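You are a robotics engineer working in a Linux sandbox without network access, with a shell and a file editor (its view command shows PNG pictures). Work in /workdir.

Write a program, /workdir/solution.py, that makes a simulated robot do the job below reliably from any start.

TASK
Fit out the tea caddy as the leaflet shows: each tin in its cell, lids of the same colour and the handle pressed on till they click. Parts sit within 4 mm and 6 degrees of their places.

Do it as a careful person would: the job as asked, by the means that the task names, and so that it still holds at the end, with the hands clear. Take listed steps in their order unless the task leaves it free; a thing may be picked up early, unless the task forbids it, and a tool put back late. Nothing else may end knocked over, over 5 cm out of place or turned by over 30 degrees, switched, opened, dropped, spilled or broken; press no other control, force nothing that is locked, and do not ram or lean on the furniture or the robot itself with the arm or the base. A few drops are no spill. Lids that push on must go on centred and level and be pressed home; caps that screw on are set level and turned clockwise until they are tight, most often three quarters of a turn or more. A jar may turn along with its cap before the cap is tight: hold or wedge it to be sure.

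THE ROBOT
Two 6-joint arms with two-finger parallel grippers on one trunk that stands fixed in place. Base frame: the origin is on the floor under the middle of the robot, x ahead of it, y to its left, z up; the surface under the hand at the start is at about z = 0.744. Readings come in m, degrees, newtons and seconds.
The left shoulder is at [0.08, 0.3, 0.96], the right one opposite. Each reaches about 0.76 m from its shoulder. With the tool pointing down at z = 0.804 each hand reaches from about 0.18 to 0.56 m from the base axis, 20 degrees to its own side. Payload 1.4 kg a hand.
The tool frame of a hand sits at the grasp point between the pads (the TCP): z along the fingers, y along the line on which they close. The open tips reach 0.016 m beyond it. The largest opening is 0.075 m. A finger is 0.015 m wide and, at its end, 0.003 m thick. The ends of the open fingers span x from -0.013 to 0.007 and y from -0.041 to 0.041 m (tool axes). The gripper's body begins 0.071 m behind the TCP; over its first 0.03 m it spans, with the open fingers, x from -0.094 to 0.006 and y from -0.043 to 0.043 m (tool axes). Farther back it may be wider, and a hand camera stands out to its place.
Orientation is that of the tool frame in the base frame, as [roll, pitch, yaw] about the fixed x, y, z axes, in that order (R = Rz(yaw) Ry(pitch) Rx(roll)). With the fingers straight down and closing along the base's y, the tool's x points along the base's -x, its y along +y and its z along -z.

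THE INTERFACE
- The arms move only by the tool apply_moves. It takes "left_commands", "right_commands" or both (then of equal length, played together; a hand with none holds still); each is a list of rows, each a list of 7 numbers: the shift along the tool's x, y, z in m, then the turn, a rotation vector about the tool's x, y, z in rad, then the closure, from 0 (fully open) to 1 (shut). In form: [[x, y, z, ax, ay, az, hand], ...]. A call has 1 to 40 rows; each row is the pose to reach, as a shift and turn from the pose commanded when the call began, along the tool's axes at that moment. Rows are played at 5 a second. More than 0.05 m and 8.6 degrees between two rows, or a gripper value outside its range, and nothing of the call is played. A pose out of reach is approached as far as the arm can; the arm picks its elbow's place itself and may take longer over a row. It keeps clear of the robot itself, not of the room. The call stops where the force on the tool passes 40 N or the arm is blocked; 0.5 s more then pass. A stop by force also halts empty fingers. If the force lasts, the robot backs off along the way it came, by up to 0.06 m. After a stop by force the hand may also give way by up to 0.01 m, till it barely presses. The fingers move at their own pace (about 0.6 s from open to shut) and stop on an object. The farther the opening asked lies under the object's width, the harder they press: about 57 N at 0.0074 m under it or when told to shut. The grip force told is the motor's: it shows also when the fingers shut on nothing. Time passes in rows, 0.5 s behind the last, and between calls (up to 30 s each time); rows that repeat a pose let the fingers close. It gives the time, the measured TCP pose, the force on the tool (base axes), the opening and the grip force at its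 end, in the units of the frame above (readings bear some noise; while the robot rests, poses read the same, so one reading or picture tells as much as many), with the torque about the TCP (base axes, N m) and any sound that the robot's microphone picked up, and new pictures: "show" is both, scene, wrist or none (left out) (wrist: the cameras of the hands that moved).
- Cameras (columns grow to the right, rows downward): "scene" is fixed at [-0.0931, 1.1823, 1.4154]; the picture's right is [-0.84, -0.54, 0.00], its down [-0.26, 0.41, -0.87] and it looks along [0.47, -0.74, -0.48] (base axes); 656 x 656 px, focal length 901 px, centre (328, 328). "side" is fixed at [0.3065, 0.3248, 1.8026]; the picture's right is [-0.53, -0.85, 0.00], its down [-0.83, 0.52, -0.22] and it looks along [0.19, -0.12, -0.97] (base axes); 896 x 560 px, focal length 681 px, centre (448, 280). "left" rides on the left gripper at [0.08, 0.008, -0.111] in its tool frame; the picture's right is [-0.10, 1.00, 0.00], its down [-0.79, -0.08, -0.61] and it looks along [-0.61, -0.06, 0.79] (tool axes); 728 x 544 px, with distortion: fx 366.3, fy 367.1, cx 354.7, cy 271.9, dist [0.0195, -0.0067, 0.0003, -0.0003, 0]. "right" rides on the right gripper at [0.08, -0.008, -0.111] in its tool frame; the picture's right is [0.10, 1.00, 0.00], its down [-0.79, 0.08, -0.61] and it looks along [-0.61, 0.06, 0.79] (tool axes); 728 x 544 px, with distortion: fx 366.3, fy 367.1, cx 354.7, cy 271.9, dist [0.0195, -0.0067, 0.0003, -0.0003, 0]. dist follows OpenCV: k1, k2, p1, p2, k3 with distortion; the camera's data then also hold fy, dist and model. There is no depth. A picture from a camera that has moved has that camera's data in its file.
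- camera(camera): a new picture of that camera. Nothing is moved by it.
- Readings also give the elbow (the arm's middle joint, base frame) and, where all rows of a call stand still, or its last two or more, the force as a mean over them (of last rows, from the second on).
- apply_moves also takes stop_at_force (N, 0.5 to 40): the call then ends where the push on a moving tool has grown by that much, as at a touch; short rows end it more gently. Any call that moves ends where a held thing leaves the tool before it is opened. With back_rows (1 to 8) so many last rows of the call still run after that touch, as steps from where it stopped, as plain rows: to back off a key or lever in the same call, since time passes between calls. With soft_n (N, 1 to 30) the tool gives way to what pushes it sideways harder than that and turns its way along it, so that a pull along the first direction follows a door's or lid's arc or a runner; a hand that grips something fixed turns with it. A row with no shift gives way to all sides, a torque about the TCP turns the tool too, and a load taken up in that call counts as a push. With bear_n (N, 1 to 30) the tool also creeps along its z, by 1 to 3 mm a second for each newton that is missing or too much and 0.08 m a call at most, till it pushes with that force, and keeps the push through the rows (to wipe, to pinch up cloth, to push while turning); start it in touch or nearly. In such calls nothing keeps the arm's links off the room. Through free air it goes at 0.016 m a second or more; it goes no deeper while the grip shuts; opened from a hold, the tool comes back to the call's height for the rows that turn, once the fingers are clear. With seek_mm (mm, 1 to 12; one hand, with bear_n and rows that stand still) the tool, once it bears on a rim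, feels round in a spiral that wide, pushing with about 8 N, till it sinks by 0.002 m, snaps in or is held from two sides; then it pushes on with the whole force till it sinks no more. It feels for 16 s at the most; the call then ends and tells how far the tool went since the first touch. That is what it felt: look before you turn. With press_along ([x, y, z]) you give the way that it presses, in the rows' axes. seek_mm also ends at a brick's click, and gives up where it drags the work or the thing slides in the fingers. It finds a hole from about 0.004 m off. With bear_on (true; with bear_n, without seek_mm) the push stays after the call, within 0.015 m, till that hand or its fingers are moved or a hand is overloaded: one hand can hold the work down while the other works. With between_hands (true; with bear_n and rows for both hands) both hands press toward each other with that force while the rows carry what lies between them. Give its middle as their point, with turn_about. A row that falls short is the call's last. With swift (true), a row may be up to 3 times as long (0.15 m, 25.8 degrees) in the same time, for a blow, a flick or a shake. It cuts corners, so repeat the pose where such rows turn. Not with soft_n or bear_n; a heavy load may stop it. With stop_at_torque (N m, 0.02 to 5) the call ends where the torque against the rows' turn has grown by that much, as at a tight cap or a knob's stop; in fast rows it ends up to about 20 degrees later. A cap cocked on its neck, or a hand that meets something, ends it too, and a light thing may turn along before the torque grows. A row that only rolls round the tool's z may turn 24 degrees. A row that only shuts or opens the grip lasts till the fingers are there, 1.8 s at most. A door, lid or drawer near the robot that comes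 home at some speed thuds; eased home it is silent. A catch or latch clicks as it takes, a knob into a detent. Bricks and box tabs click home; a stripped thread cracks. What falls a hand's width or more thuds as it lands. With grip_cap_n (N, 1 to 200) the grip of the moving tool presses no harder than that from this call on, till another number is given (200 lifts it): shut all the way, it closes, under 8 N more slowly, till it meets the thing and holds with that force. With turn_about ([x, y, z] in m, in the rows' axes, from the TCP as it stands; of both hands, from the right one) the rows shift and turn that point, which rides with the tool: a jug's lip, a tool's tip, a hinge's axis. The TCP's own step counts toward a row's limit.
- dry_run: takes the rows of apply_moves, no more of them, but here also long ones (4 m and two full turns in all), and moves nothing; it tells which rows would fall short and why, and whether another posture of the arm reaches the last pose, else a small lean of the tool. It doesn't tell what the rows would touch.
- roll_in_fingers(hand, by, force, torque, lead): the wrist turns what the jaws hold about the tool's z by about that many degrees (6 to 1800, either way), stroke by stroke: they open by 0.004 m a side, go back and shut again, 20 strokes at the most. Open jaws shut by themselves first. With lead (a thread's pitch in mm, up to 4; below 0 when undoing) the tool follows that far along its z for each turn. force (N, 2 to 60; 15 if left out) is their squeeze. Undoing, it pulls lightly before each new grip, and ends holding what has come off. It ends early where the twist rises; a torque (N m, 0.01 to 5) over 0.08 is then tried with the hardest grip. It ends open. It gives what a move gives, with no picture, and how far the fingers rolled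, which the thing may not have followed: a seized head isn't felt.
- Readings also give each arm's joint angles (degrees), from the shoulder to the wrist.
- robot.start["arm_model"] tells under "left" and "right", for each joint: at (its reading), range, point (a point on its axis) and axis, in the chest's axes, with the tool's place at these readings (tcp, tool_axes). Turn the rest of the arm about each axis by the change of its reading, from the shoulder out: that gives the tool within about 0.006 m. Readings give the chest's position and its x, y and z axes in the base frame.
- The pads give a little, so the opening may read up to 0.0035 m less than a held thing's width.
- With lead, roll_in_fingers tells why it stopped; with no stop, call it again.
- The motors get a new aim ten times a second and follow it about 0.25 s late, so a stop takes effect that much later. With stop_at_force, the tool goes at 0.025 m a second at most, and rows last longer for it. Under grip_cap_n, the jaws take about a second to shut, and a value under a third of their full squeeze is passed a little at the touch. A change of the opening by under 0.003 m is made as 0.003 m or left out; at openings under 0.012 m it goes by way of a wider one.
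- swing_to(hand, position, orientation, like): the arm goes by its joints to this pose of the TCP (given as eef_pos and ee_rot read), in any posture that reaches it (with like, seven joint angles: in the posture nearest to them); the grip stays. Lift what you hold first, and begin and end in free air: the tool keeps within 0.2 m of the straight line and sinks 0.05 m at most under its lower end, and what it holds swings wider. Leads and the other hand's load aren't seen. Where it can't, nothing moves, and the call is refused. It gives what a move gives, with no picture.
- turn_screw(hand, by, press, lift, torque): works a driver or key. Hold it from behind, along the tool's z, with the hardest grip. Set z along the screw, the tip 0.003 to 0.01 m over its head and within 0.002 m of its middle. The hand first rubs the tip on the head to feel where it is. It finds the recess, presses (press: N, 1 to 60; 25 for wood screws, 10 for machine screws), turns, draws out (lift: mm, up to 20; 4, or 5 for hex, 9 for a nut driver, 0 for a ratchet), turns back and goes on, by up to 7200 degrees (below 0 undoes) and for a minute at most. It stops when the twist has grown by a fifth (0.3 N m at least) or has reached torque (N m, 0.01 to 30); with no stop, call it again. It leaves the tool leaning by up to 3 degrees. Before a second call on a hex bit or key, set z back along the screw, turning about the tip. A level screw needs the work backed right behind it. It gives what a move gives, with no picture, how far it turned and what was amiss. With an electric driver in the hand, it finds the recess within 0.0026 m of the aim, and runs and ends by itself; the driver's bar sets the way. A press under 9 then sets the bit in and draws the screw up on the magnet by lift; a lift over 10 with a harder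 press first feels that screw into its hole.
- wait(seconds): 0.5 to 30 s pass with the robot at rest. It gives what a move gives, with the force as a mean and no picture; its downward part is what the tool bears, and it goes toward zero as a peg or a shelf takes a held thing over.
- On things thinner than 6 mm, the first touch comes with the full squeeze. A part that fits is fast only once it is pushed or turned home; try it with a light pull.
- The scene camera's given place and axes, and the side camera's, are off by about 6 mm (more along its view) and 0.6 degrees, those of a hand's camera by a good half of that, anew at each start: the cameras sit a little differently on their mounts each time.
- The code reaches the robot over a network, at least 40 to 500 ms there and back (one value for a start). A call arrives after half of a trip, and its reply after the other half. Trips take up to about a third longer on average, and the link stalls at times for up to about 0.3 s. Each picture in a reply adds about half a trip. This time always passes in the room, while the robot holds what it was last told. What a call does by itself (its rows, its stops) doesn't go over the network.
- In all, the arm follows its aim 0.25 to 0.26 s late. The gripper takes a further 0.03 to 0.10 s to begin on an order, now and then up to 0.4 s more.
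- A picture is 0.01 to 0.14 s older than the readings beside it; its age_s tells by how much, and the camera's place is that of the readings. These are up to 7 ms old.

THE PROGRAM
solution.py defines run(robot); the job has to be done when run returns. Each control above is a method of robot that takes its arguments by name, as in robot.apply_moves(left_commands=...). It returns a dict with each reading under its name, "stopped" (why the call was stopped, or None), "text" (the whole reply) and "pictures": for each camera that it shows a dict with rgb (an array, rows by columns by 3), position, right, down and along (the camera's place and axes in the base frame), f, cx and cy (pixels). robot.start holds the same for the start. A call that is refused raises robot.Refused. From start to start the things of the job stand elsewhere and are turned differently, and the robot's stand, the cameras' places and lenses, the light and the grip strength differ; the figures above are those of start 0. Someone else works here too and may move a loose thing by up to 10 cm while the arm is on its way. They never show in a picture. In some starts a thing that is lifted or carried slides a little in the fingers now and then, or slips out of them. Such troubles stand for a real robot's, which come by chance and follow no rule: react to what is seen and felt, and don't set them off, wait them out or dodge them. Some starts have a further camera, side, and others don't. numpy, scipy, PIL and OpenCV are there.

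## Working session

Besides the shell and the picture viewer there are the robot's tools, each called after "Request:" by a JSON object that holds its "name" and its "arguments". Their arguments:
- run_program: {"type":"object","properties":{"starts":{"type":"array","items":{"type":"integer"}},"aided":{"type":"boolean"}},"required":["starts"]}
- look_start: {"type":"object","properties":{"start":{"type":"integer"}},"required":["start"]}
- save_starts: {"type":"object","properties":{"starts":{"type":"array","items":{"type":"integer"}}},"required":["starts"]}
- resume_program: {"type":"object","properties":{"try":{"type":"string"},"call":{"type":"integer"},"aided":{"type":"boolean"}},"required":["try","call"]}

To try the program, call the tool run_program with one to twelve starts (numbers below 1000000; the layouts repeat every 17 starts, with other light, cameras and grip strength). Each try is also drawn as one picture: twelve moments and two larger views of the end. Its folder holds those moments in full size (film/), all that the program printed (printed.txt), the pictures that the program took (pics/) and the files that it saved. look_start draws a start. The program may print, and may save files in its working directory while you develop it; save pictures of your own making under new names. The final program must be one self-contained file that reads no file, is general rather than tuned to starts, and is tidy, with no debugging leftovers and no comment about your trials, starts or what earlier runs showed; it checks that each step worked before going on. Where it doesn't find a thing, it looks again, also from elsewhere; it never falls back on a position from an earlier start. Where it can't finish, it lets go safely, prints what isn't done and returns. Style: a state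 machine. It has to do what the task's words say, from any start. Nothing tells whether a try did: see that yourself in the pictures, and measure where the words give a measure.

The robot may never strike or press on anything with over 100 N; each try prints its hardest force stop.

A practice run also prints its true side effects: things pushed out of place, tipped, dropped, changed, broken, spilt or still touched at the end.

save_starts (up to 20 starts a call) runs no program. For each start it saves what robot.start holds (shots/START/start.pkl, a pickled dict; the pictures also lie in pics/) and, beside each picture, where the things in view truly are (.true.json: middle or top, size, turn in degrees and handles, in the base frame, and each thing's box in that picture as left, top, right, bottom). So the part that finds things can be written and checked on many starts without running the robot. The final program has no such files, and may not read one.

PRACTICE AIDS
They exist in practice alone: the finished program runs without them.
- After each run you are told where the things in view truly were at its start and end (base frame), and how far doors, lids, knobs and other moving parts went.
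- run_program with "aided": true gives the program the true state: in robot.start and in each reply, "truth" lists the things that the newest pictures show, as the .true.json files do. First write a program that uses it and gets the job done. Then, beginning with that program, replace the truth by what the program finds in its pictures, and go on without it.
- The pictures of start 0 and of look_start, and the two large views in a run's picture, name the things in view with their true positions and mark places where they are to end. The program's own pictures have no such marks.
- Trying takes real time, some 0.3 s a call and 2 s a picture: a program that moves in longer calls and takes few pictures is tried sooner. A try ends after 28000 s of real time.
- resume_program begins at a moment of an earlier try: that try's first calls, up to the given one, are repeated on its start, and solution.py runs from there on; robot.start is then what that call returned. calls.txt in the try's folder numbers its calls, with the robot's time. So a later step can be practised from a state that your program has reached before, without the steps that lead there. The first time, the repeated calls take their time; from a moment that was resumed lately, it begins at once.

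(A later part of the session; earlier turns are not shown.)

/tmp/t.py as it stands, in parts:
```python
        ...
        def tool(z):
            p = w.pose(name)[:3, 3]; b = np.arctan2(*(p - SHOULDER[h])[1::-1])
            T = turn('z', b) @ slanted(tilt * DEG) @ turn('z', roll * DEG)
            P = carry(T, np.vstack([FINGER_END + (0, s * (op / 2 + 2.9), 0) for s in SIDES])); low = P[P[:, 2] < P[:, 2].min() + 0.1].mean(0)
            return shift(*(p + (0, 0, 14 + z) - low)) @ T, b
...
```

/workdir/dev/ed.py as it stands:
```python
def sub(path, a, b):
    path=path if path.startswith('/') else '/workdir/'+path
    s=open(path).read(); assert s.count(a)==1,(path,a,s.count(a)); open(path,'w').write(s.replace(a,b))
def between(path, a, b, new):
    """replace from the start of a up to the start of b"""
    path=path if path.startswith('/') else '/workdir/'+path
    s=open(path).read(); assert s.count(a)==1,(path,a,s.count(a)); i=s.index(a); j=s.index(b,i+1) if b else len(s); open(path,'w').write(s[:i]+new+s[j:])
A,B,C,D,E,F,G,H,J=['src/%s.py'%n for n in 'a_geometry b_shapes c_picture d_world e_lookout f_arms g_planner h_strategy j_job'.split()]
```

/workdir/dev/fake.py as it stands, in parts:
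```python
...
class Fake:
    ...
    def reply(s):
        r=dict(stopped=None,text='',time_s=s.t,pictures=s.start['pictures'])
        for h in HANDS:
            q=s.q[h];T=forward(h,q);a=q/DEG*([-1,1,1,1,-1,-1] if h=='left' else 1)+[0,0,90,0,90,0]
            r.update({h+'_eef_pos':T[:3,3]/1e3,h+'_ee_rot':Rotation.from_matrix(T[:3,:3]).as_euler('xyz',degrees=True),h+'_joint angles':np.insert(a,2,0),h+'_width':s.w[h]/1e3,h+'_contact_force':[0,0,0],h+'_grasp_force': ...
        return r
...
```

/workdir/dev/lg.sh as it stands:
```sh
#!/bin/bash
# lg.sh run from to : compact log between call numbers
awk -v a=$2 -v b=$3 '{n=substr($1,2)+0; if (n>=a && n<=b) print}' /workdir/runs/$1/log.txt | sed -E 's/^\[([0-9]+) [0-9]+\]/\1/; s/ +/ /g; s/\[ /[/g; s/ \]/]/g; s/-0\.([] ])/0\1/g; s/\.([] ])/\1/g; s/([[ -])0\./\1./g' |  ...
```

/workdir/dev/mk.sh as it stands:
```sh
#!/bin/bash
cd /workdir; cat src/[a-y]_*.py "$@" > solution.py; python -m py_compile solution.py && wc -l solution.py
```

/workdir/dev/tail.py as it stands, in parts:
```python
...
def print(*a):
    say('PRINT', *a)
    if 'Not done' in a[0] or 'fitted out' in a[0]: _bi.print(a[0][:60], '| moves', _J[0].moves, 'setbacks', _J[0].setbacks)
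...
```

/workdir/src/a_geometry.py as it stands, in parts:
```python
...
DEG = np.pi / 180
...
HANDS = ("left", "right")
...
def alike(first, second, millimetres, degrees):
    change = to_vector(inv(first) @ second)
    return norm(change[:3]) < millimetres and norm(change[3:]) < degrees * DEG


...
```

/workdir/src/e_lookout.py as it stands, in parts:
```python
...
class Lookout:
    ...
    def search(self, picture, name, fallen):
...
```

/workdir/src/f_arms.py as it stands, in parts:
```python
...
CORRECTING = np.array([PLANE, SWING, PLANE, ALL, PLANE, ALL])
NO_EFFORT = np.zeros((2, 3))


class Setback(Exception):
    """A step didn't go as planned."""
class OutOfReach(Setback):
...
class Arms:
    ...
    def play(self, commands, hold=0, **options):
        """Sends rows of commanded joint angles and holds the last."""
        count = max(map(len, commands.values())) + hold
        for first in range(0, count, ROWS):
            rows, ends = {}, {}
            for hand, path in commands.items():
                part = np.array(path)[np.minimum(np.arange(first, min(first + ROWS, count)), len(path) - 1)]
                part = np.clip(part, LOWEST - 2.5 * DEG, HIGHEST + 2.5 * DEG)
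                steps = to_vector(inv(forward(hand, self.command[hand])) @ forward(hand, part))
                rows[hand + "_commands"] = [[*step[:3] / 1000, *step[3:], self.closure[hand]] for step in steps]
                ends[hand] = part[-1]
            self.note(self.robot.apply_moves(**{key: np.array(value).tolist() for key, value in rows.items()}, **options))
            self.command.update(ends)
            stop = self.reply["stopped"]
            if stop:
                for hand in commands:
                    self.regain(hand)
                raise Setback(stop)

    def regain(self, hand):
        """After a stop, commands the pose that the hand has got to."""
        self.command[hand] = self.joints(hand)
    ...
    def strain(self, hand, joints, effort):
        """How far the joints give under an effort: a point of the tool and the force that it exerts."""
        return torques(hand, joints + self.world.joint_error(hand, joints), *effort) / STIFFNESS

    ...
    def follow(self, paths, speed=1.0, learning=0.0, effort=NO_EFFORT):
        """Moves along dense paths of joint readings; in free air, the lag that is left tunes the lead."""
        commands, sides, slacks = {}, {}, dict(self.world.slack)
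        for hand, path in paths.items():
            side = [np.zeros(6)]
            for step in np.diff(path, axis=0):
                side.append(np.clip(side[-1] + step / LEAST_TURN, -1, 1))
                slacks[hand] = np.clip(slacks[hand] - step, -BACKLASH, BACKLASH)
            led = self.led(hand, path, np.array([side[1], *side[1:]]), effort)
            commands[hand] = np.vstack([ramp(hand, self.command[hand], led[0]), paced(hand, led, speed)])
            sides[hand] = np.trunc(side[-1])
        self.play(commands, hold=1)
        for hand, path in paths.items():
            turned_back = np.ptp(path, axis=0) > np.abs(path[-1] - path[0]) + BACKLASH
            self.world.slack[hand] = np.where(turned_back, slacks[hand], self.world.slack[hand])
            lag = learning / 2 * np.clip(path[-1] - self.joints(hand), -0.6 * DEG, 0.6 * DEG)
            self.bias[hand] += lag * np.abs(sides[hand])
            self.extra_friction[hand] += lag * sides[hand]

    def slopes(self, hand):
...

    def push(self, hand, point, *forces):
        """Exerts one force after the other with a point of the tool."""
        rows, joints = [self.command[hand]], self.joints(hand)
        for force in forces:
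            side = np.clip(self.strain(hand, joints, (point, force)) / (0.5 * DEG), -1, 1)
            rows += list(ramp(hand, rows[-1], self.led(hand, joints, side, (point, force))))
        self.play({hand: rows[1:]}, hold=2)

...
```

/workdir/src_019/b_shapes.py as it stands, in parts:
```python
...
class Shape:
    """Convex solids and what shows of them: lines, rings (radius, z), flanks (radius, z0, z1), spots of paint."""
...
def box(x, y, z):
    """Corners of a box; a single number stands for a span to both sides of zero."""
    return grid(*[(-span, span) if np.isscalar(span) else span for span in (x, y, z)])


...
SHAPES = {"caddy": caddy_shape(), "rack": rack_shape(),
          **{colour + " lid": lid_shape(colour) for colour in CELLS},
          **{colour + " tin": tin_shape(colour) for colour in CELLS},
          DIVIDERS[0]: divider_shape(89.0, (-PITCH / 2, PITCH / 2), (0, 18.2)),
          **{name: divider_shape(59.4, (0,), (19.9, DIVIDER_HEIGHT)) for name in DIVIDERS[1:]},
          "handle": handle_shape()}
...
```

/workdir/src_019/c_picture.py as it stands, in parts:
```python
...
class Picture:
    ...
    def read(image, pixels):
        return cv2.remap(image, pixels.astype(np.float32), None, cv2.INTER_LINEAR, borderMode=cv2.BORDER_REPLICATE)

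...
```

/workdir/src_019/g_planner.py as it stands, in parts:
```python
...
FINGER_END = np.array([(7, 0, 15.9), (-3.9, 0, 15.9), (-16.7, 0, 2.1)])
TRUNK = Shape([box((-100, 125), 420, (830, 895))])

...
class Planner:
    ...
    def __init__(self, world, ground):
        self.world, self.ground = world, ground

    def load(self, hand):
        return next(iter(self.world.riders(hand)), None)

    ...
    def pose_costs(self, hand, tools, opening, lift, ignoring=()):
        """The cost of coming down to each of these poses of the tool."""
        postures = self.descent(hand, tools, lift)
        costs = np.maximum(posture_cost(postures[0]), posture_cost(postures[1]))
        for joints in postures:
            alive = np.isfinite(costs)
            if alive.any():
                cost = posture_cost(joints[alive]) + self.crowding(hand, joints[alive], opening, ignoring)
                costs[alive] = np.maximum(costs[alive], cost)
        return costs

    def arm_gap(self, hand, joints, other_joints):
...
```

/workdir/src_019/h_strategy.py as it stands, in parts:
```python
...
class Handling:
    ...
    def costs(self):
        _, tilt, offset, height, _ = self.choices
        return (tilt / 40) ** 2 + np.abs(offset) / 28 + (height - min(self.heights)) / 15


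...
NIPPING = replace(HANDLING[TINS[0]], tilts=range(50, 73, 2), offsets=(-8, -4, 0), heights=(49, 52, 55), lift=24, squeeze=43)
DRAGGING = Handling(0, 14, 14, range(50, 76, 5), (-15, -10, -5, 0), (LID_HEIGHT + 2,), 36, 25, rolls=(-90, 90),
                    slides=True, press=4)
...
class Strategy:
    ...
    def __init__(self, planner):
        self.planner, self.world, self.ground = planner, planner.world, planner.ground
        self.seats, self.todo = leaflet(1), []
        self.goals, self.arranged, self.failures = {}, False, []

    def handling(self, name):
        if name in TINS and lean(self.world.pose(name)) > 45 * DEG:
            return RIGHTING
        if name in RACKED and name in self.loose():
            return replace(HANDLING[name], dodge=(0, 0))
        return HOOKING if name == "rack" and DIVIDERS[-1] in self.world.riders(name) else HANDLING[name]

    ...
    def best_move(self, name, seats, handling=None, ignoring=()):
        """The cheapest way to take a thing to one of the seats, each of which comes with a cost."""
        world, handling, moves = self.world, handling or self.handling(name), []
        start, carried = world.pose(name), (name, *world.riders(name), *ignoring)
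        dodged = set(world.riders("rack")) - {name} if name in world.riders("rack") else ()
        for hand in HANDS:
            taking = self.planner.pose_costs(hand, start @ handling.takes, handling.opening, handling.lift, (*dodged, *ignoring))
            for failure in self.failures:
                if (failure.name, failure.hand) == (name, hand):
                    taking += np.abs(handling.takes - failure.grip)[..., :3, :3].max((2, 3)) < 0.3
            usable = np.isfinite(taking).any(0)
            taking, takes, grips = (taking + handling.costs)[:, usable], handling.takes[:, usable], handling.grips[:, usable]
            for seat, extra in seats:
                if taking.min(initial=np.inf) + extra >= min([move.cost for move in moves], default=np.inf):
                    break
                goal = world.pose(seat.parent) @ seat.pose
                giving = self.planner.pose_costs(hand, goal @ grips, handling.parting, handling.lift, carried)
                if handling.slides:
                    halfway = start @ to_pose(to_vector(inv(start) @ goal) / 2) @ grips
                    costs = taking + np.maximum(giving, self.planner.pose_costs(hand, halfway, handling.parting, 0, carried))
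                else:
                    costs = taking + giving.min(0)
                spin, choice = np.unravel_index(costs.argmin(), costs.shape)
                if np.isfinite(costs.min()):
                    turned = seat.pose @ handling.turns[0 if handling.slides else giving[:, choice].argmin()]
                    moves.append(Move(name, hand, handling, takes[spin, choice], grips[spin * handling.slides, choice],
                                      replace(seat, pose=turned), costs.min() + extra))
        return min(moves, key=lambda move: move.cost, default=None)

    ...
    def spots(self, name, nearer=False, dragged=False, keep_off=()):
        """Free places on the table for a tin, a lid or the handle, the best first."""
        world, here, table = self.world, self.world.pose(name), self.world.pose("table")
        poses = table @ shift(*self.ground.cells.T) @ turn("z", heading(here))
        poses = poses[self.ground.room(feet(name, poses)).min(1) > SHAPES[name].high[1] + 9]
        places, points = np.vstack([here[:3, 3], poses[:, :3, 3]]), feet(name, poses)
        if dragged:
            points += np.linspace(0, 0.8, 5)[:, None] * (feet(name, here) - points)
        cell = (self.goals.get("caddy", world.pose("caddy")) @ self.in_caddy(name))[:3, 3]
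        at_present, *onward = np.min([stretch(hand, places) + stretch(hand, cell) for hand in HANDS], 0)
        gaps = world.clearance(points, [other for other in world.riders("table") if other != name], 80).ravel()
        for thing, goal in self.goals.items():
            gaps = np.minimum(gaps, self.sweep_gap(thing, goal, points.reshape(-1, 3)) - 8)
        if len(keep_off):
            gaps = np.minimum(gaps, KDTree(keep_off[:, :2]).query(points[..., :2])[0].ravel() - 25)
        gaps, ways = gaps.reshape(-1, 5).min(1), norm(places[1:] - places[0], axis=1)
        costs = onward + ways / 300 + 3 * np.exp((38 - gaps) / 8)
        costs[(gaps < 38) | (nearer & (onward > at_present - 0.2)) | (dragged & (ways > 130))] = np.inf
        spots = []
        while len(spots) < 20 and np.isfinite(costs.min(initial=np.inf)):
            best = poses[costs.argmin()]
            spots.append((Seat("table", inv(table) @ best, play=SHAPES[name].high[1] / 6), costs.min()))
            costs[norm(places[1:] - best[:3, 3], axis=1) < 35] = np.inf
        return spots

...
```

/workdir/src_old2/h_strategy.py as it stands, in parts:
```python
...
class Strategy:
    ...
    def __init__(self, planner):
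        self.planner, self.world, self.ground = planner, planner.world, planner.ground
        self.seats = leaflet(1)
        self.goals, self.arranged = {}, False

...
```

```bash
cd /workdir && sed -n 100,190p src/a_geometry.py; grep -h "REPLY" runs/019_*/log.txt | sed -E 's/^\[[0-9 ]+\]//; s/[0-9.]+/N/g' | sort | uniq -c | sort -rn | cut -c1-330 | head -20
```

```text
SHOULDER = {"left": np.array([60.0, 300.0, 960.0]), "right": np.array([60.0, -300.0, 960.0])}
UPPER_ARM, FOREARM, FOREARM_BEND = 264.0, np.hypot(245, 60), np.arctan2(245, 60)
JOINTS = (((0, 0, 0), "z", 1), ((20, 0, 0), "y", 1), ((0, 0, UPPER_ARM), "y", 1),
          ((245, 0, 60), "y", 1), ((74, 0, 0), "z", -1), ((0, 0, 0), "x", 1))
FLANGE = shift(166.3, 0, -44) @ turn("y", 90 * DEG)
LOWEST = np.array([-120, -80, -72, -85, -85, -114]) * DEG
HIGHEST = np.array([120, 112, 80, 85, 85, 114]) * DEG
SWING, LIFT, PLANE, ALL = np.array([[1, 0, 0, 0, 0, 0], [0, 1, 0, 0, 0, 0], [0, 1, 1, 1, 0, 0], [1, 1, 1, 1, 1, 1]], bool)


def links(hand, joints):
    """The poses of the six joints and of the tool."""
    pose, poses = shift(*SHOULDER[hand]), []
    for k, (offset, axis, sign) in enumerate(JOINTS):
        pose = pose @ shift(*offset) @ turn(axis, sign * joints[..., k])
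        poses.append(pose)
    return poses + [pose @ FLANGE]


def forward(hand, joints):
    return links(hand, joints)[-1]


def jacobian(hand, joints):
    """The tool's motion, in its own axes, for each joint's turn."""
    *poses, tool = links(hand, joints)
    return np.array([sign * adjoint(inv(tool) @ pose)[:, 3 + "xyz".index(axis)]
                     for pose, (_, axis, sign) in zip(poses, JOINTS)]).T


def torques(hand, joints, point, force):
    """What the joints have to give for a force at a point of the tool."""
    *poses, tool = links(hand, joints)
    place = carry(tool, [point])[..., 0, :]
    return np.stack([sign * (np.cross(place - pose[..., :3, 3], force) * pose[..., :3, "xyz".index(axis)]).sum(-1)
                     for pose, (_, axis, sign) in zip(poses, JOINTS)], -1)


def bend(out, up):
    """Shoulder and elbow angles that put the wrist so far out and up from the shoulder, or as far as it gets."""
    cosine = (out ** 2 + up ** 2 - UPPER_ARM ** 2 - FOREARM ** 2) / (2 * UPPER_ARM * FOREARM)
    elbow = np.arccos(np.clip(cosine, -1, np.cos(LOWEST[2] + FOREARM_BEND)))
    inner = np.arctan2(FOREARM * np.sin(elbow), UPPER_ARM + FOREARM * np.cos(elbow))
    return np.arctan2(out, up) - inner, elbow - FOREARM_BEND


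def inverse(hand, tool):
    wrist = shift(*-SHOULDER[hand]) @ tool @ inv(FLANGE)
    swing = np.arctan2(wrist[..., 1, 3], wrist[..., 0, 3])
    wrist = turn("z", -swing) @ wrist
    yaw = -np.arcsin(np.clip(wrist[..., 1, 0], -1, 1))
    pitch = np.arctan2(-wrist[..., 2, 0], wrist[..., 0, 0])
    rest = turn("z", yaw) @ turn("y", -pitch) @ wrist
    roll = np.arctan2(rest[..., 2, 1], rest[..., 1, 1])
    shoulder, elbow = bend(wrist[..., 0, 3] - 20 - 74 * np.cos(pitch), wrist[..., 2, 3] + 74 * np.sin(pitch))
    return np.stack([swing, shoulder, elbow, pitch - shoulder - elbow, yaw, roll], -1)


def leeway(joints):
    """How far the joints are from their nearest limit."""
    return np.minimum(joints - LOWEST, HIGHEST - joints).min(-1)


def raised(joints, height):
    """The posture with the hand lifted, and drawn in as far as the reach demands."""
    upper, fore = joints[1], joints[1] + joints[2] + FOREARM_BEND
    out = UPPER_ARM * np.sin(upper) + FOREARM * np.sin(fore)
    up = UPPER_ARM * np.cos(upper) + FOREARM * np.cos(fore)
    reach = max(np.hypot(out, up), 505)
    up = min(up + height, 480)
    shoulder, elbow = bend(min(out, np.sqrt(reach ** 2 - up ** 2)), up)
    lifted = np.r_[joints[0], shoulder, elbow, joints[1:4].sum() - shoulder - elbow, joints[4:]]
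    return np.clip(lifted, np.minimum(LOWEST, joints), np.maximum(HIGHEST, joints))


def read_tool(reply, hand):
    tool = shift(*np.array(reply[hand + "_eef_pos"]) * 1000)
    tool[:3, :3] = Rotation.from_euler("xyz", reply[hand + "_ee_rot"], degrees=True).as_matrix()
    return tool


def read_joints(reply, hand):
    """Joint angles that agree best with the rounded readings of both joints and tool."""
    joints = (np.array(reply[hand + "_joint angles"])[[0, 1, 3, 4, 5, 6]] - [0, 0, 90, 0, 90, 0]) * DEG
    if hand == "left":
        joints *= [-1, 1, 1, 1, -1, -1]
    scale = np.repeat([1, 1 / DEG], 3)
    error = to_vector(inv(forward(hand, joints)) @ read_tool(reply, hand)) * scale
    slopes = jacobian(hand, joints) * scale[:, None] * DEG
    return joints + solve(slopes.T @ slopes + np.eye(6), slopes.T @ error) * DEG
     66  REPLY None ['heard: snap']
      3  REPLY stopped in row N (left hand): the held thing left the tool; the commanded pose is now the measured one ['stopped in row N (left hand): the held thing left the tool; the commanded pose is now the measured one']
      1  REPLY stopped in row N (left hand): the held thing left the tool; the commanded pose is now the measured one ['heard: thud, thud', 'stopped in row N (left hand): the held thing left the tool; the commanded pose is now the measured one']
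      1  REPLY None ['heard: thud, thud']
```

```bash
cd /workdir && export OMP_NUM_THREADS=1 && cat > /tmp/oor.py <<'E'
import pickle,glob,sys,numpy as np
sys.path.insert(0,'/workdir')
np.set_printoptions(precision=1,suppress=True,linewidth=200)
import re
for f in sorted(glob.glob('runs/01[5-9]_*/log.pkl')):
    try: L=pickle.load(open(f,'rb'))
    except Exception as e: print(f,e); continue
    for e in L:
        t=e['r'].get('text','')
        if 'reach' in t or 'short' in t.replace('short divider',''):
            ls=[l for l in t.split('\n') if 'reach' in l]
            if ls: print(f[5:17],e['n'],e['by'],ls[0][:260])
E
python /tmp/oor.py | head -30; cat dev/plan.py | head -60; cat dev/res.py
```

```text
015_start29/ 129 g left hand out of reach, approached as far as the arm can: row 2 (row 2: the arm would meet the robot's body; short by 0.004 m and 1.0 degrees)
015_start29/ 130 g left hand out of reach, approached as far as the arm can: row 1 (row 1: the arm would meet the robot's body; short by 0.018 m and 4.0 degrees)
015_start29/ 131 g left hand out of reach, approached as far as the arm can: row 1 (row 1: the arm would meet the robot's body; short by 0.01 m and 2.0 degrees)
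019_start14/ 473 look right hand out of reach, approached as far as the arm can: row 1 (row 1: the arm is stretched; short by 0.014 m and 1.0 degrees)
019_start15/ 240 go left hand out of reach, approached as far as the arm can: row 8 (row 8: the arm would meet the robot's body; short by 0.004 m and 0.0 degrees)
019_start15/ 373 go left hand out of reach, approached as far as the arm can: row 5 (row 5: the arm would meet the robot's body; short by 0.006 m and 0.0 degrees)
019_start15/ 375 settle left hand out of reach, approached as far as the arm can: row 8 (row 8: the arm would meet the robot's body; short by 0.004 m and 1.0 degrees)
"""strategy alone, moves applied by teleport"""
import sys; sys.path.insert(0,'/workdir/dev')
from lib import *
import os
def setup(i):
    w=World({h:(REST[h],8) for h in HANDS});L=Lookout(w);G=Ground()
    th=util.things(i);z=np.mean([t['foot_top_z'][0] for t in th if ' tin' in t['name']])*1e3
    w.put('table',None,shift(z=z),spread())
    for t in th:
        n={'tea caddy':'caddy','long divider':'rack'}.get(t['name']) or (t['name'].split()[0]+(' lid' if 'lid' in t['name'] else ' tin'))
        if n in ON_TABLE: L.place(w,n,shift(*np.array(t['centre'][:2])*1e3)@turn('z',t['yaw']*DEG*(n in('caddy','rack'))),spread())
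    f='/workdir/maps/%d.pkl'%i
    if os.path.exists(f): G.views,G.votes=pickle.load(open(f,'rb'))
    else:
        G.views+=5;G.votes+=5*(G.cells[:,0]>min(w.pose(n)[0,3] for n in w.riders('table'))-45)
    G.finish(w);return w,G
def sh(n): return ''.join(x[:1] if i==0 else x[0].upper() for i,x in enumerate(n.split()))
def plan(i):
    w,G=setup(i);S=Strategy(Planner(w,G));todo=[n for s in STEPS for n in s];out=[];t0=time.time()
    if any(n not in w.bodies for n in ON_TABLE): return '%d incomplete truth'%i
    home=w.bodies['rack'].pose
    while len(out)<45:
        m=S.next_move(todo) if todo else S.restoring('rack',home)
        if not m:
            if not todo:
                if norm((w.bodies['rack'].pose-home)[:3,3])>40: out.append('FAIL-restore')
                break
            n=todo.pop(0);out.append('FAIL-'+sh(n));w.put(n,S.seats[n].parent,S.seats[n].pose,spread());continue
        d=norm((m.seat.pose-w.bodies[m.name].pose)[:2,3]);tilt=np.arccos(-m.grip[2,2])/DEG
        if m.seat.parent=='table': out.append('[%s %s%.0f d%.0f]'%(m.name if ' ' not in m.name else sh(m.name)+'~'*m.handling.slides+'^'*(m.handling is NIPPING),m.hand[0],tilt,d))
        else: out.append('%s:%s%.0f(%.0f)'%(sh(m.name),m.hand[0],tilt,m.cost) if m.cost>5 else '.');todo.remove(m.name)
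        w.put(m.name,m.seat.parent,m.seat.pose if not SHAPES[m.name].rings else shift(*m.seat.pose[:3,3]),spread())
    return '%d %.0fs '%(i,time.time()-t0)+' '.join(out).replace(' .','.')
if __name__=='__main__':
    from multiprocessing import Pool
    with Pool(2) as p:
        for r in p.imap(plan,[int(a) for a in sys.argv[1:]]): print(r,flush=True)
"""res.py run call script : build a solution that restores the job's state at a look call; the script defines test(job)"""
import sys; sys.path.insert(0,'/workdir/dev')
from st import *
import base64,zlib,os
run,n=sys.argv[1],int(sys.argv[2]); e=log(full(run))[n]; assert 'world' in e
w,G,P,S=state(run,n)
def plain(x):
    if isinstance(x,np.ndarray): return ('@',x.tolist())
    if isinstance(x,dict): return {k:plain(v) for k,v in x.items()}
    if isinstance(x,(tuple,list)): return [plain(v) for v in x]
    return x
blob=base64.b64encode(zlib.compress(pickle.dumps(plain(dict(w=e['world'],reaches=G.reaches,heights=G.heights,bias=e['bias'],fric=e['fric'])))))
open('/tmp/res_tail.py','w').write('''
import base64 as _b64, zlib as _zl
def _un(x):
    if isinstance(x, tuple): return np.array(x[1])
    if isinstance(x, dict): return {k: _un(v) for k, v in x.items()}
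    return [_un(v) for v in x] if isinstance(x, list) else x
def main(job):
    d = _un(_pk.loads(_zl.decompress(_b64.b64decode(%r)))); s = d['w']; w = job.world; sh = {n: b.shape for n, b in w.bodies.items()}
    w.bodies = {n: Body(p, T, SHAPES.get(n) or sh.get(n)) for n, (p, T) in s['bodies'].items()}
    w.spans, w.values, w.covariance, w.slack = s['spans'], s['values'], s['cov'], s['slack']
    job.lookout.sightings = {n: 2 * (n in w.bodies) for n in SHAPES}; job.ground.reaches, job.ground.heights = d['reaches'], d['heights']
    job.todo = [n for n in job.todo if w.bodies[n].parent in ('table', 'rack', *HANDS)]
    for h in HANDS: job.arms.set_opening(h, 0 if w.riders(h) else job.arms.opening(h)); job.arms.regain(h)
    job.look(*HANDS)
    test(job)
'''%blob+open(sys.argv[3]).read())
os.system('dev/mk.sh dev/tail.py /tmp/res_tail.py')
```

```bash
cd /workdir && export OMP_NUM_THREADS=1 && grep -n "MOVE\|PRINT" runs/019_start30/log.txt | sed -E 's/ +/ /g' | cut -c1-130 | head -60; cat > /tmp/b.py <<'E'
import pickle,glob,numpy as np
np.set_printoptions(precision=1,suppress=True,linewidth=200)
for f in sorted(glob.glob('runs/019_*/log.pkl')):
    L=pickle.load(open(f,'rb'))
    for h in ('left','right'):
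        b=np.degrees([e['bias'][h] for e in L[100:] if 'bias' in e]); x=np.degrees([e['fric'][h] for e in L[100:] if 'bias' in e])
        print(f[9:16],h[0],np.median(b,0),np.abs(b).max(0),np.median(x,0),np.abs(x).max(0))
E
python /tmp/b.py | sed -E 's/ +/ /g'
```

```text
7:[8 20] == MOVE caddy left -> table cost 0.2 tilt 10 from [517. 62.] to [477. 22.]
27:[24 60] == MOVE yellow lid right -> table cost 4.5 tilt 1 from [ 497. -258.] to [ 380. -300.]
48:[41 107] == MOVE rack right -> table cost 1.0 tilt 20 from [ 665. -230.] to [ 537. -252.]
70:[58 149] == MOVE long divider right -> caddy cost 3.4 tilt 21 from [ 546. -250.] to [479. 21.]
107:[105 275] == MOVE first short divider right -> caddy cost 1.8 tilt 15 from [ 497. -258.] to [475. -9.]
142:[156 416] PRINT LOWER: the first short divider is stuck
169:[180 474] == MOVE second short divider right -> caddy cost 2.0 tilt 20 from [ 457. -264.] to [460. 40.]
207:[220 577] == MOVE green tin left -> caddy cost 0.3 tilt 2 from [339. 370.] to [480. 60.]
243:[249 641] == MOVE red tin left -> caddy cost 1.0 tilt 32 from [622. 452.] to [478. 0.]
277:[274 697] == MOVE yellow tin left -> caddy cost 0.8 tilt 26 from [554. 252.] to [476. -59.]
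313:[302 758] == MOVE blue tin left -> caddy cost 0.3 tilt 2 from [421. 264.] to [421. 62.]
345:[331 824] == MOVE orange tin left -> caddy cost 0.4 tilt 2 from [539. 416.] to [418. 3.]
379:[358 890] == MOVE purple tin left -> caddy cost 1.6 tilt 38 from [672. 187.] to [415. -55.]
389:[367 916] PRINT LIFT: stopped in row 10 (left hand): the held thing left the tool; the commanded pose is now the measured one
394:[370 923] == MOVE purple tin left -> caddy cost 2.0 tilt 44 from [682. 198.] to [413. -57.]
428:[398 988] == MOVE green lid left -> green tin cost 3.1 tilt 24 from [353. -39.] to [480. 58.]
462:[423 1042] == MOVE red lid right -> red tin cost 2.9 tilt 6 from [359. 72.] to [474. 1.]
495:[452 1118] == MOVE yellow lid right -> yellow tin cost 2.6 tilt 6 from [ 378. -304.] to [473. -59.]
525:[473 1165] == MOVE blue lid right -> blue tin cost 2.8 tilt 11 from [ 390. -130.] to [420. 63.]
555:[494 1218] == MOVE purple lid left -> purple tin cost 2.8 tilt 6 from [332. 223.] to [412. -57.]
587:[516 1274] == MOVE orange lid right -> table cost 12.0 tilt 55 from [ 795. -213.] to [ 730. -110.]
590:[519 1288] == MOVE orange lid right -> table cost 13.8 tilt 55 from [ 803. -227.] to [ 780. -230.]
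607:[536 1339] == MOVE orange lid right -> table cost 11.4 tilt 55 from [ 786. -229.] to [ 720. -120.]
610:[538 1343] == MOVE orange lid right -> table cost 11.9 tilt 55 from [ 790. -239.] to [ 720. -140.]
632:[558 1390] == MOVE orange lid right -> table cost 15.1 tilt 50 from [ 726. -148.] to [690. -60.]
635:[560 1402] == MOVE handle right -> table cost 2.9 tilt 15 from [ 573. -248.] to [310. 110.]
656:[578 1452] == MOVE orange lid right -> table cost 5.5 tilt 50 from [ 736. -169.] to [ 640. -190.]
659:[580 1460] == MOVE orange lid right -> table cost 5.5 tilt 50 from [ 724. -148.] to [ 640. -180.]
679:[596 1500] == MOVE orange lid right -> orange tin cost 6.8 tilt 44 from [ 718. -150.] to [414. 2.]
682:[598 1507] == MOVE orange lid right -> table cost 5.5 tilt 50 from [ 729. -169.] to [ 640. -190.]
685:[600 1515] == MOVE orange lid right -> orange tin cost 6.9 tilt 44 from [ 719. -151.] to [414. 2.]
688:[602 1521] == MOVE orange lid right -> table cost 5.5 tilt 50 from [ 726. -165.] to [ 640. -190.]
691:[604 1528] == MOVE orange lid right -> orange tin cost 7.0 tilt 44 from [ 719. -151.] to [414. 2.]
694:[606 1534] == MOVE orange lid right -> table cost 5.5 tilt 50 from [ 727. -165.] to [ 640. -190.]
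697:[608 1542] == MOVE orange lid right -> orange tin cost 6.4 tilt 49 from [ 718. -146.] to [414. 2.]
700:[610 1548] == MOVE orange lid right -> table cost 5.5 tilt 50 from [ 725. -157.] to [ 640. -180.]
703:[612 1556] == MOVE orange lid right -> orange tin cost 5.5 tilt 49 from [ 718. -146.] to [414. 2.]
706:[614 1561] == MOVE orange lid right -> table cost 5.5 tilt 50 from [ 727. -162.] to [ 640. -180.]
709:[616 1569] == MOVE orange lid right -> orange tin cost 7.5 tilt 44 from [ 718. -145.] to [414. 2.]
712:[618 1575] == MOVE orange lid right -> table cost 5.5 tilt 50 from [ 729. -165.] to [ 640. -190.]
715:[620 1583] == MOVE orange lid right -> orange tin cost 7.3 tilt 44 from [ 718. -144.] to [414. 2.]
718:[622 1589] == MOVE orange lid right -> table cost 5.5 tilt 50 from [ 728. -164.] to [ 640. -190.]
721:[624 1597] == MOVE orange lid right -> orange tin cost 7.2 tilt 49 from [ 718. -143.] to [414. 2.]
724:[626 1602] == MOVE orange lid right -> table cost 5.5 tilt 50 from [ 725. -155.] to [ 640. -180.]
727:[628 1610] == MOVE orange lid right -> orange tin cost 7.5 tilt 44 from [ 718. -143.] to [414. 2.]
730:[630 1616] == MOVE orange lid right -> table cost 5.5 tilt 50 from [ 726. -159.] to [ 640. -180.]
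733:[632 1624] == MOVE orange lid right -> orange tin cost 6.2 tilt 49 from [ 719. -134.] to [414. 2.]
736:[634 1629] == MOVE orange lid right -> table cost 5.5 tilt 50 from [ 731. -155.] to [ 640. -180.]
739:[636 1637] == MOVE orange lid right -> orange tin cost 6.3 tilt 49 from [ 719. -135.] to [414. 2.]
742:[638 1643] == MOVE orange lid right -> table cost 5.5 tilt 50 from [ 728. -154.] to [ 640. -180.]
745:[640 1651] == MOVE orange lid right -> orange tin cost 5.8 tilt 49 from [ 719. -135.] to [414. 2.]
748:[642 1656] == MOVE orange lid right -> table cost 5.5 tilt 50 from [ 729. -151.] to [ 640. -180.]
751:[644 1664] == MOVE orange lid right -> orange tin cost 5.5 tilt 49 from [ 719. -136.] to [414. 2.]
754:[646 1669] == MOVE orange lid right -> table cost 5.5 tilt 50 from [ 728. -150.] to [ 640. -180.]
757:[648 1677] == MOVE orange lid right -> orange tin cost 7.0 tilt 49 from [ 720. -136.] to [414. 2.]
760:[650 1682] == MOVE orange lid right -> table cost 5.5 tilt 50 from [ 731. -154.] to [ 640. -180.]
763:[652 1690] == MOVE orange lid right -> table cost 5.5 tilt 50 from [ 728. -127.] to [ 640. -180.]
784:[668 1723] == MOVE orange lid right -> table cost 5.5 tilt 50 from [ 725. -129.] to [ 640. -180.]
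804:[684 1758] == MOVE orange lid right -> orange tin cost 4.4 tilt 49 from [ 700. -141.] to [414. 2.]
835:[706 1814] == MOVE handle left -> caddy cost 0.4 tilt 15 from [310. 111.] to [445. -0.]
start10 l [-0.1 -0.4 -0. 0.1 0. 0. ] [0.1 0.4 0.2 0.1 0. 0. ] [-0.1 0. 0. 0.1 0. 0. ] [0.1 0.2 0.2 0.1 0. 0. ]
start10 r [ 0. -0.3 -0.1 -0. -0.1 -0.1] [0.1 0.7 0.5 0.3 0.1 0.1] [ 0. 0.2 0.1 -0. -0.1 -0.1] [0.1 0.3 0.5 0.3 0.1 0.1]
start13 l [ 0. -0.5 0.1 -0.1 0. 0. ] [0.2 1. 0.5 0.4 0. 0.1] [-0.1 0.1 -0.1 -0.1 0. 0. ] [0.2 0.3 0.5 0.4 0. 0.1]
start13 r [ 0. -0.3 -0.1 -0. -0. 0. ] [0.1 0.6 0.4 0.5 0.2 0.2] [ 0. 0.1 0.1 -0. -0. 0. ] [0.1 0.4 0.4 0.5 0.2 0.2]
start14 l [ 0. -0.9 0.4 -0.5 0. 0. ] [0.1 0.9 0.4 0.5 0. 0. ] [ 0. 0.2 -0.4 -0.5 0. 0. ] [0.1 0.4 0.4 0.5 0. 0. ]
start14 r [ 0. -0.4 -0.3 0.1 -0.1 -0.1] [0.1 0.5 0.4 0.3 0.1 0.1] [ 0. -0.1 0.3 0.1 -0.1 -0.1] [0.1 0.3 0.4 0.3 0.1 0.1]
start15 l [ 0.5 1.8 -0.2 -0.9 1.1 0.3] [0.8 2.9 2.1 1.8 1.8 0.7] [ 0.5 2. 0.2 -0.9 1.1 0.3] [0.7 3.3 2.1 1.8 1.8 0.7]
start15 r [0. 0. 0. 0. 0. 0.] [0. 0. 0. 0. 0. 0.] [0. 0. 0. 0. 0. 0.] [0. 0. 0. 0. 0. 0.]
start2/ l [ 0. -0.3 -0.1 -0.1 0. 0. ] [0.1 0.7 0.3 0.4 0. 0. ] [ 0. 0. 0.1 -0.1 0. 0. ] [0.1 0.2 0.3 0.4 0. 0. ]
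start2/ r [-0.1 -0.3 -0.1 0. -0.2 -0.1] [0.1 0.6 0.4 0.4 0.2 0.2] [-0.1 0.1 0.1 0. -0.2 -0.1] [0.1 0.3 0.4 0.4 0.2 0.2]
start23 l [ 0.1 -0. -0.3 0.1 0. 0. ] [0.1 0.4 0.5 0.3 0. 0. ] [0.1 0.1 0.3 0.1 0. 0. ] [0.1 0.3 0.5 0.3 0. 0. ]
start23 r [ 0.1 -0.2 0. -0.2 -0. -0.1] [0.1 0.5 0.4 0.4 0.1 0.1] [ 0.1 0.1 -0. -0.2 -0. -0.1] [0.1 0.3 0.4 0.4 0.1 0.1]
start29 l [ 0. -0.3 -0.1 -0. 0. 0. ] [0.1 0.5 0.4 0.5 0.3 0.1] [ 0. 0.1 0.1 -0. 0. 0. ] [0.1 0.4 0.4 0.5 0.3 0.1]
start29 r [ 0.1 -0.3 -0.1 -0.1 -0. 0.1] [0.1 0.5 0.3 0.3 0. 0.1] [ 0.1 -0. 0.1 -0.1 -0. 0.1] [0.1 0.2 0.3 0.3 0. 0.1]
start30 l [-0.1 -0.4 -0. -0.1 -0.2 0. ] [0.1 0.7 0.4 0.3 0.2 0. ] [-0.1 0. 0. -0.1 -0.2 0. ] [0.2 0.2 0.4 0.3 0.2 0. ]
start30 r [-0. -0.2 -0.2 0. 0. 0.1] [0.1 0.4 1.5 0.6 0.2 0.1] [-0. -0. 0.1 0. 0. 0.1] [0.1 0.5 1. 0.6 0.2 0.1]
start33 l [ 0.1 -0.4 -0.1 -0.2 0. 0. ] [0.1 0.7 0.3 0.5 0.1 0. ] [ 0.1 0.1 0.1 -0.2 0. 0. ] [0.1 0.3 0.3 0.5 0.1 0. ]
start33 r [ 0.1 -0.5 -0.1 -0. 0. 0. ] [0.1 1. 0.6 0.4 0.1 0. ] [ 0.1 -0. 0.1 -0. 0. 0. ] [0.1 0.3 0.6 0.4 0.1 0. ]
start5/ l [-0. -0.4 -0.1 -0.1 0. 0. ] [0.1 0.7 0.3 0.6 0.2 0.1] [-0. 0.1 0.1 -0.1 0. 0. ] [0.1 0.3 0.3 0.6 0.2 0.1]
start5/ r [ 0. -0.3 -0. 0. -0. -0. ] [0.1 0.5 0.2 0.3 0. 0.1] [ 0. -0. 0. 0. -0. -0.] [0.1 0.2 0.2 0.3 0. 0.1]
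start6/ l [ 0.1 -0.3 -0.4 0.2 0. 0. ] [0.1 0.6 0.4 0.3 0. 0. ] [0.1 0.1 0.4 0.2 0. 0. ] [0.1 0.3 0.4 0.3 0. 0. ]
start6/ r [ 0.1 -0.2 -0.1 -0.1 -0.1 -0.1] [0.1 0.5 0.7 0.4 0.1 0.1] [ 0.1 0.2 0.1 -0.1 -0.1 -0.1] [0.1 0.3 0.6 0.4 0.1 0.1]
start7/ l [-0.1 -0.2 -0.1 -0. 0. 0. ] [0.3 0.7 0.3 0.5 0. 0.1] [-0.1 0.1 0.1 -0. 0. 0. ] [0.3 0.3 0.3 0.5 0. 0.1]
start7/ r [ 0. -0.3 0. -0.1 -0. 0.1] [0.1 0.8 0.6 0.6 0.2 0.1] [ 0. 0.2 -0. -0.1 -0. 0.1] [0.1 0.3 0.6 0.6 0.2 0.1]
```

```bash
cd /workdir && sed -n 60,99p src/a_geometry.py && python - <<'E'
import glob,re,collections
c=collections.Counter()
def short(n): return ''.join(x[:2] if i == 0 else x[0].upper() for i, x in enumerate(n.split()))
for f in sorted(glob.glob('runs/019_*/log.txt')):
    L=open(f).read().split('\n')
    for i,l in enumerate(L):
        m=re.search(r'== MOVE (.*) (left|right) -> (.*) cost',l)
        if m: name,to=m.group(1),m.group(3)
        if l.endswith('CHECK'):
            ok=short(name) in L[i+1].split()
            c[(name.split()[-1] if 'divider' not in name else name,to=='table',ok)]+=1
for k in sorted(c): print(k,c[k])
E
```

```text
def carry(pose, points):
    return rotate(pose, np.asarray(points, float)) + pose[..., None, :3, 3]


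def adjoint(pose):
    """Takes a small motion from a pose's own axes to those of its parent."""
    matrix = np.zeros((6, 6))
    matrix[:3, :3] = matrix[3:, 3:] = pose[:3, :3]
    matrix[:3, 3:] = np.cross(pose[:3, 3], pose[:3, :3].T).T
    return matrix


def unit(vectors):
    return vectors / (norm(vectors, axis=-1, keepdims=True) + 1e-12)


def heading(pose):
    return np.arctan2(pose[1, 0], pose[0, 0])


def lean(pose):
    return np.arccos(np.clip(pose[..., 2, 2], -1, 1))


def upright(pose):
    return shift(*pose[:3, 3]) @ turn("z", heading(pose))


def alike(first, second, millimetres, degrees):
    change = to_vector(inv(first) @ second)
    return norm(change[:3]) < millimetres and norm(change[3:]) < degrees * DEG


def grid(*axes):
    return np.stack(np.meshgrid(*axes, indexing="ij"), -1).reshape(-1, len(axes)).astype(float)


# ---------------------------------------------------------------- the arms' kinematics
('caddy', True, True) 10
('first short divider', False, True) 12
('handle', False, True) 9
('handle', True, True) 3
('lid', False, False) 2
('lid', False, True) 55
('lid', True, True) 26
('long divider', False, True) 12
('rack', True, False) 1
('rack', True, True) 16
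('second short divider', False, True) 13
('tin', False, True) 65
('tin', True, True) 7
```

View /workdir/runs/019_start33/film.png

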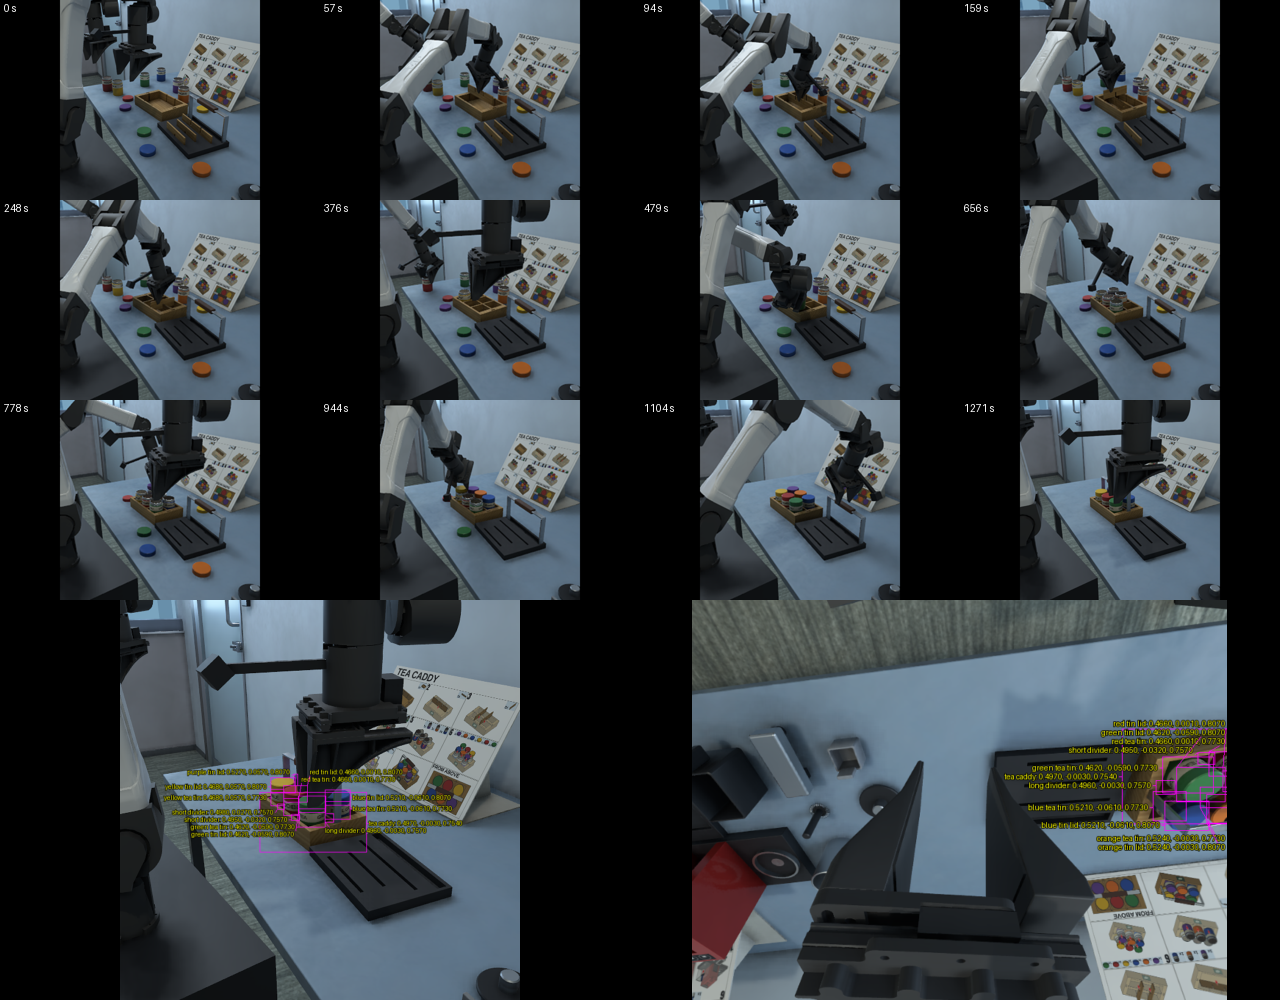

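```bash
cd /workdir && cp -r src src_023 && cd dev && python - <<'E'
from ed import *
# geometry
between(A,'def alike','def grid','''def alike(first, second, millimetres, degrees):
    change = first - second
    return (norm(change[..., :3, 3], axis=-1) < millimetres) & (norm(change[..., :3, :3], axis=-2).max(-1) < degrees * DEG)


''')
# arms
sub(F,'''NO_EFFORT = np.zeros((2, 3))
''','''NO_EFFORT = np.zeros((2, 3))
BRACED_WRIST = np.array([1, 1, 0, -0.6, -0.6, -0.6])
''')
sub(F,'''            stop = self.reply["stopped"]
            if stop:
                for hand in commands:
                    self.regain(hand)
                raise Setback(stop)

    def regain(self, hand):
        """After a stop, commands the pose that the hand has got to."""''','''            stop = self.reply["stopped"]
            if stop or "out of reach" in self.reply["text"]:
                for hand in commands:
                    self.regain(hand)
                raise Setback(stop) if stop else OutOfReach("the arm fell short")

    def regain(self, hand):
        """Commands the pose that the hand has got to, so that the next rows count from a known one."""''')
sub(F,'''            self.bias[hand] += lag * np.abs(sides[hand])
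            self.extra_friction[hand] += lag * sides[hand]
''','''            self.bias[hand] = np.clip(self.bias[hand] + lag * np.abs(sides[hand]), -DEG, DEG)
            self.extra_friction[hand] = np.clip(self.extra_friction[hand] + lag * sides[hand], -0.7 * DEG, 0.7 * DEG)
''')
sub(F,'''    def push(self, hand, point, *forces):
        """Exerts one force after the other with a point of the tool."""''','''    def push(self, hand, point, *forces, drive=1):
        """Exerts one force after the other with a point of the tool; the drive is the share of friction made up for."""''')
sub(F,"side = np.clip(self.strain(hand, joints, (point, force)) / (0.5 * DEG), -1, 1)","side = drive * np.clip(self.strain(hand, joints, (point, force)) / (0.5 * DEG), -1, 1)")
# planner
sub(G,"TRUNK = Shape([box((-100, 125), 420, (830, 895))])","TRUNK = Shape([box((-100, 162), 455, (795, 930))])")
sub(G,'''        self.world, self.ground = world, ground

    def load''','''        self.world, self.ground = world, ground
        self.failures = {hand: [] for hand in HANDS}

    def load''')
sub(G,'''        """The cost of coming down to each of these poses of the tool."""''','''        """The cost of coming down to each of these poses of the tool; poses that have failed cost more."""''')
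sub(G,'''                costs[alive] = np.maximum(costs[alive], cost)
        return costs
''','''                costs[alive] = np.maximum(costs[alive], cost)
        return costs + 2 * sum(alike(failure, tools, 30, 17) for failure in self.failures[hand])
''')
# strategy
sub(H,'''            for failure in self.failures:
                if (failure.name, failure.hand) == (name, hand):
                    taking += np.abs(handling.takes - failure.grip)[..., :3, :3].max((2, 3)) < 0.3
''','')
sub(H,"self.goals, self.arranged, self.failures = {}, False, []","self.goals, self.arranged = {}, False")
sub(H,"range(50, 76, 5), (-15","range(58, 79, 5), (-15")
sub(H,"> SHAPES[name].high[1] + 9]","> 34]")
E
cd ..; dev/lg.sh 019_start30 128 170 150 | head -70
```

```text
128 settle 3 .30 [-1.9 -.2 -4.6 0 .3 .1]
129 look lr ca ra fiSD 12 [1.3 1.8 35.8 1.2 1.8 40.3] lean [-2.2 -.9]
135 settle 6 .30 [-.7 .1 -3 .3 .2 .1]
136 look lr ca ra fiSD 12 [1.3 .5 42.2 1.3 .6 42.4] lean [-.1 .2]
143 settle 7 .30 [-1.2 -.3 -4.4 .1 .3 -.2]
144 look lr ca ra fiSD 11 [-2.3 -1.4 40.3 -2.3 -1.1 38.9] lean [.7 .2]
145 dip [-7.4 -5.1 33.1 -7.4 -4.8 29.3] lean [1.8 1]
146 look lr ca ra fiSD 12 [-5.4 -4.6 33.4 -5.4 -4.7 33.7] lean [-.1 .8]
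146 LOWER
147 go [1 0 -8 0 0 .2] [-1 -.6 29.6 -1 -.9 29.6] lean [0 -.1]
148 look lr ca ra fiSD 12 [1 -.3 30.6 1 -.7 32.3] lean [-.8 -.1]
149 push [0 0 -2] felt [-6.9, -5.4, 4.1] [-7.5 -4.6 25.3 -7.5 -4.9 23.1] lean [1.1 .8]
150 look lr ca ra fiSD 11 [-4.2 -.1 32 -4.5 .4 22.7] lean [4.5 .6]
151 push [0 0 -5] felt [9.3, 6.0, 10.3] [-13.3 -5.2 22.3 -14.1 -5.1 8.6] lean [6.6 1.7]
152 look lr ca ra fiSD 11 [-7.2 -.7 40 -11.6 -.2 7.9] lean [15.5 1.2]
153 push [0 0 -9.5] felt [3.1, 2.2, 14.2] [-8.5 -1.4 34.4 -12.9 -1.1 2.4] lean [15.5 1.1]
154 look lr ca ra fiSD 11 [-8.1 -.7 40.3 -13.4 -.2 4.9] lean [17 .9]
155 push [0 0 -16.2] felt [4.0, 2.7, 21.9] [-8 -1.3 35 -13.2 -1 0] lean [16.9 1]
156 look lr ca ra fiSD 11 [-8 -.8 40.3 -13.4 -.2 4.9] lean [17.1 .6]
156 PRINT LOWER: the first short divider is stuck
156 RECOVER
157 go [-.9 -.2 .6 0 .2 0] [-7.5 -.1 82.3 -12.7 .6 47.3] lean [16.8 .4]
157 CARRY
161 look lr ca ra fiSD 9 [-4.2 -2.6 43.7 -4.2 -2.5 42.7] lean [.5 .2]
161 ENTER
163 settle 2 3 [-.4 -.7 .1 -.1 0 0]
166 settle 3 .30 [-1.7 0 -4.6 -.1 .3 .1]
167 look lr ca ra fiSD 9 [1.2 1 42.5 1.2 1 43.2] lean [-.3 -.4]
167 settle 0 .30 [-1.8 0 -4.9 0 .3 0]
168 dip [-1.7 -1.4 31.6 -1.7 -1.5 30.1] lean [.7 .5]
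169 look lr ca ra fiSD 9 [-.9 -.6 31.9 -.9 -.7 30.6] lean [.6 .4]
169 LOWER
170 go [2 0 2.6 -.1 -.2 0] [-1.4 -1.1 17.7 -1.4 -1.2 17] lean [.3 .1]
```

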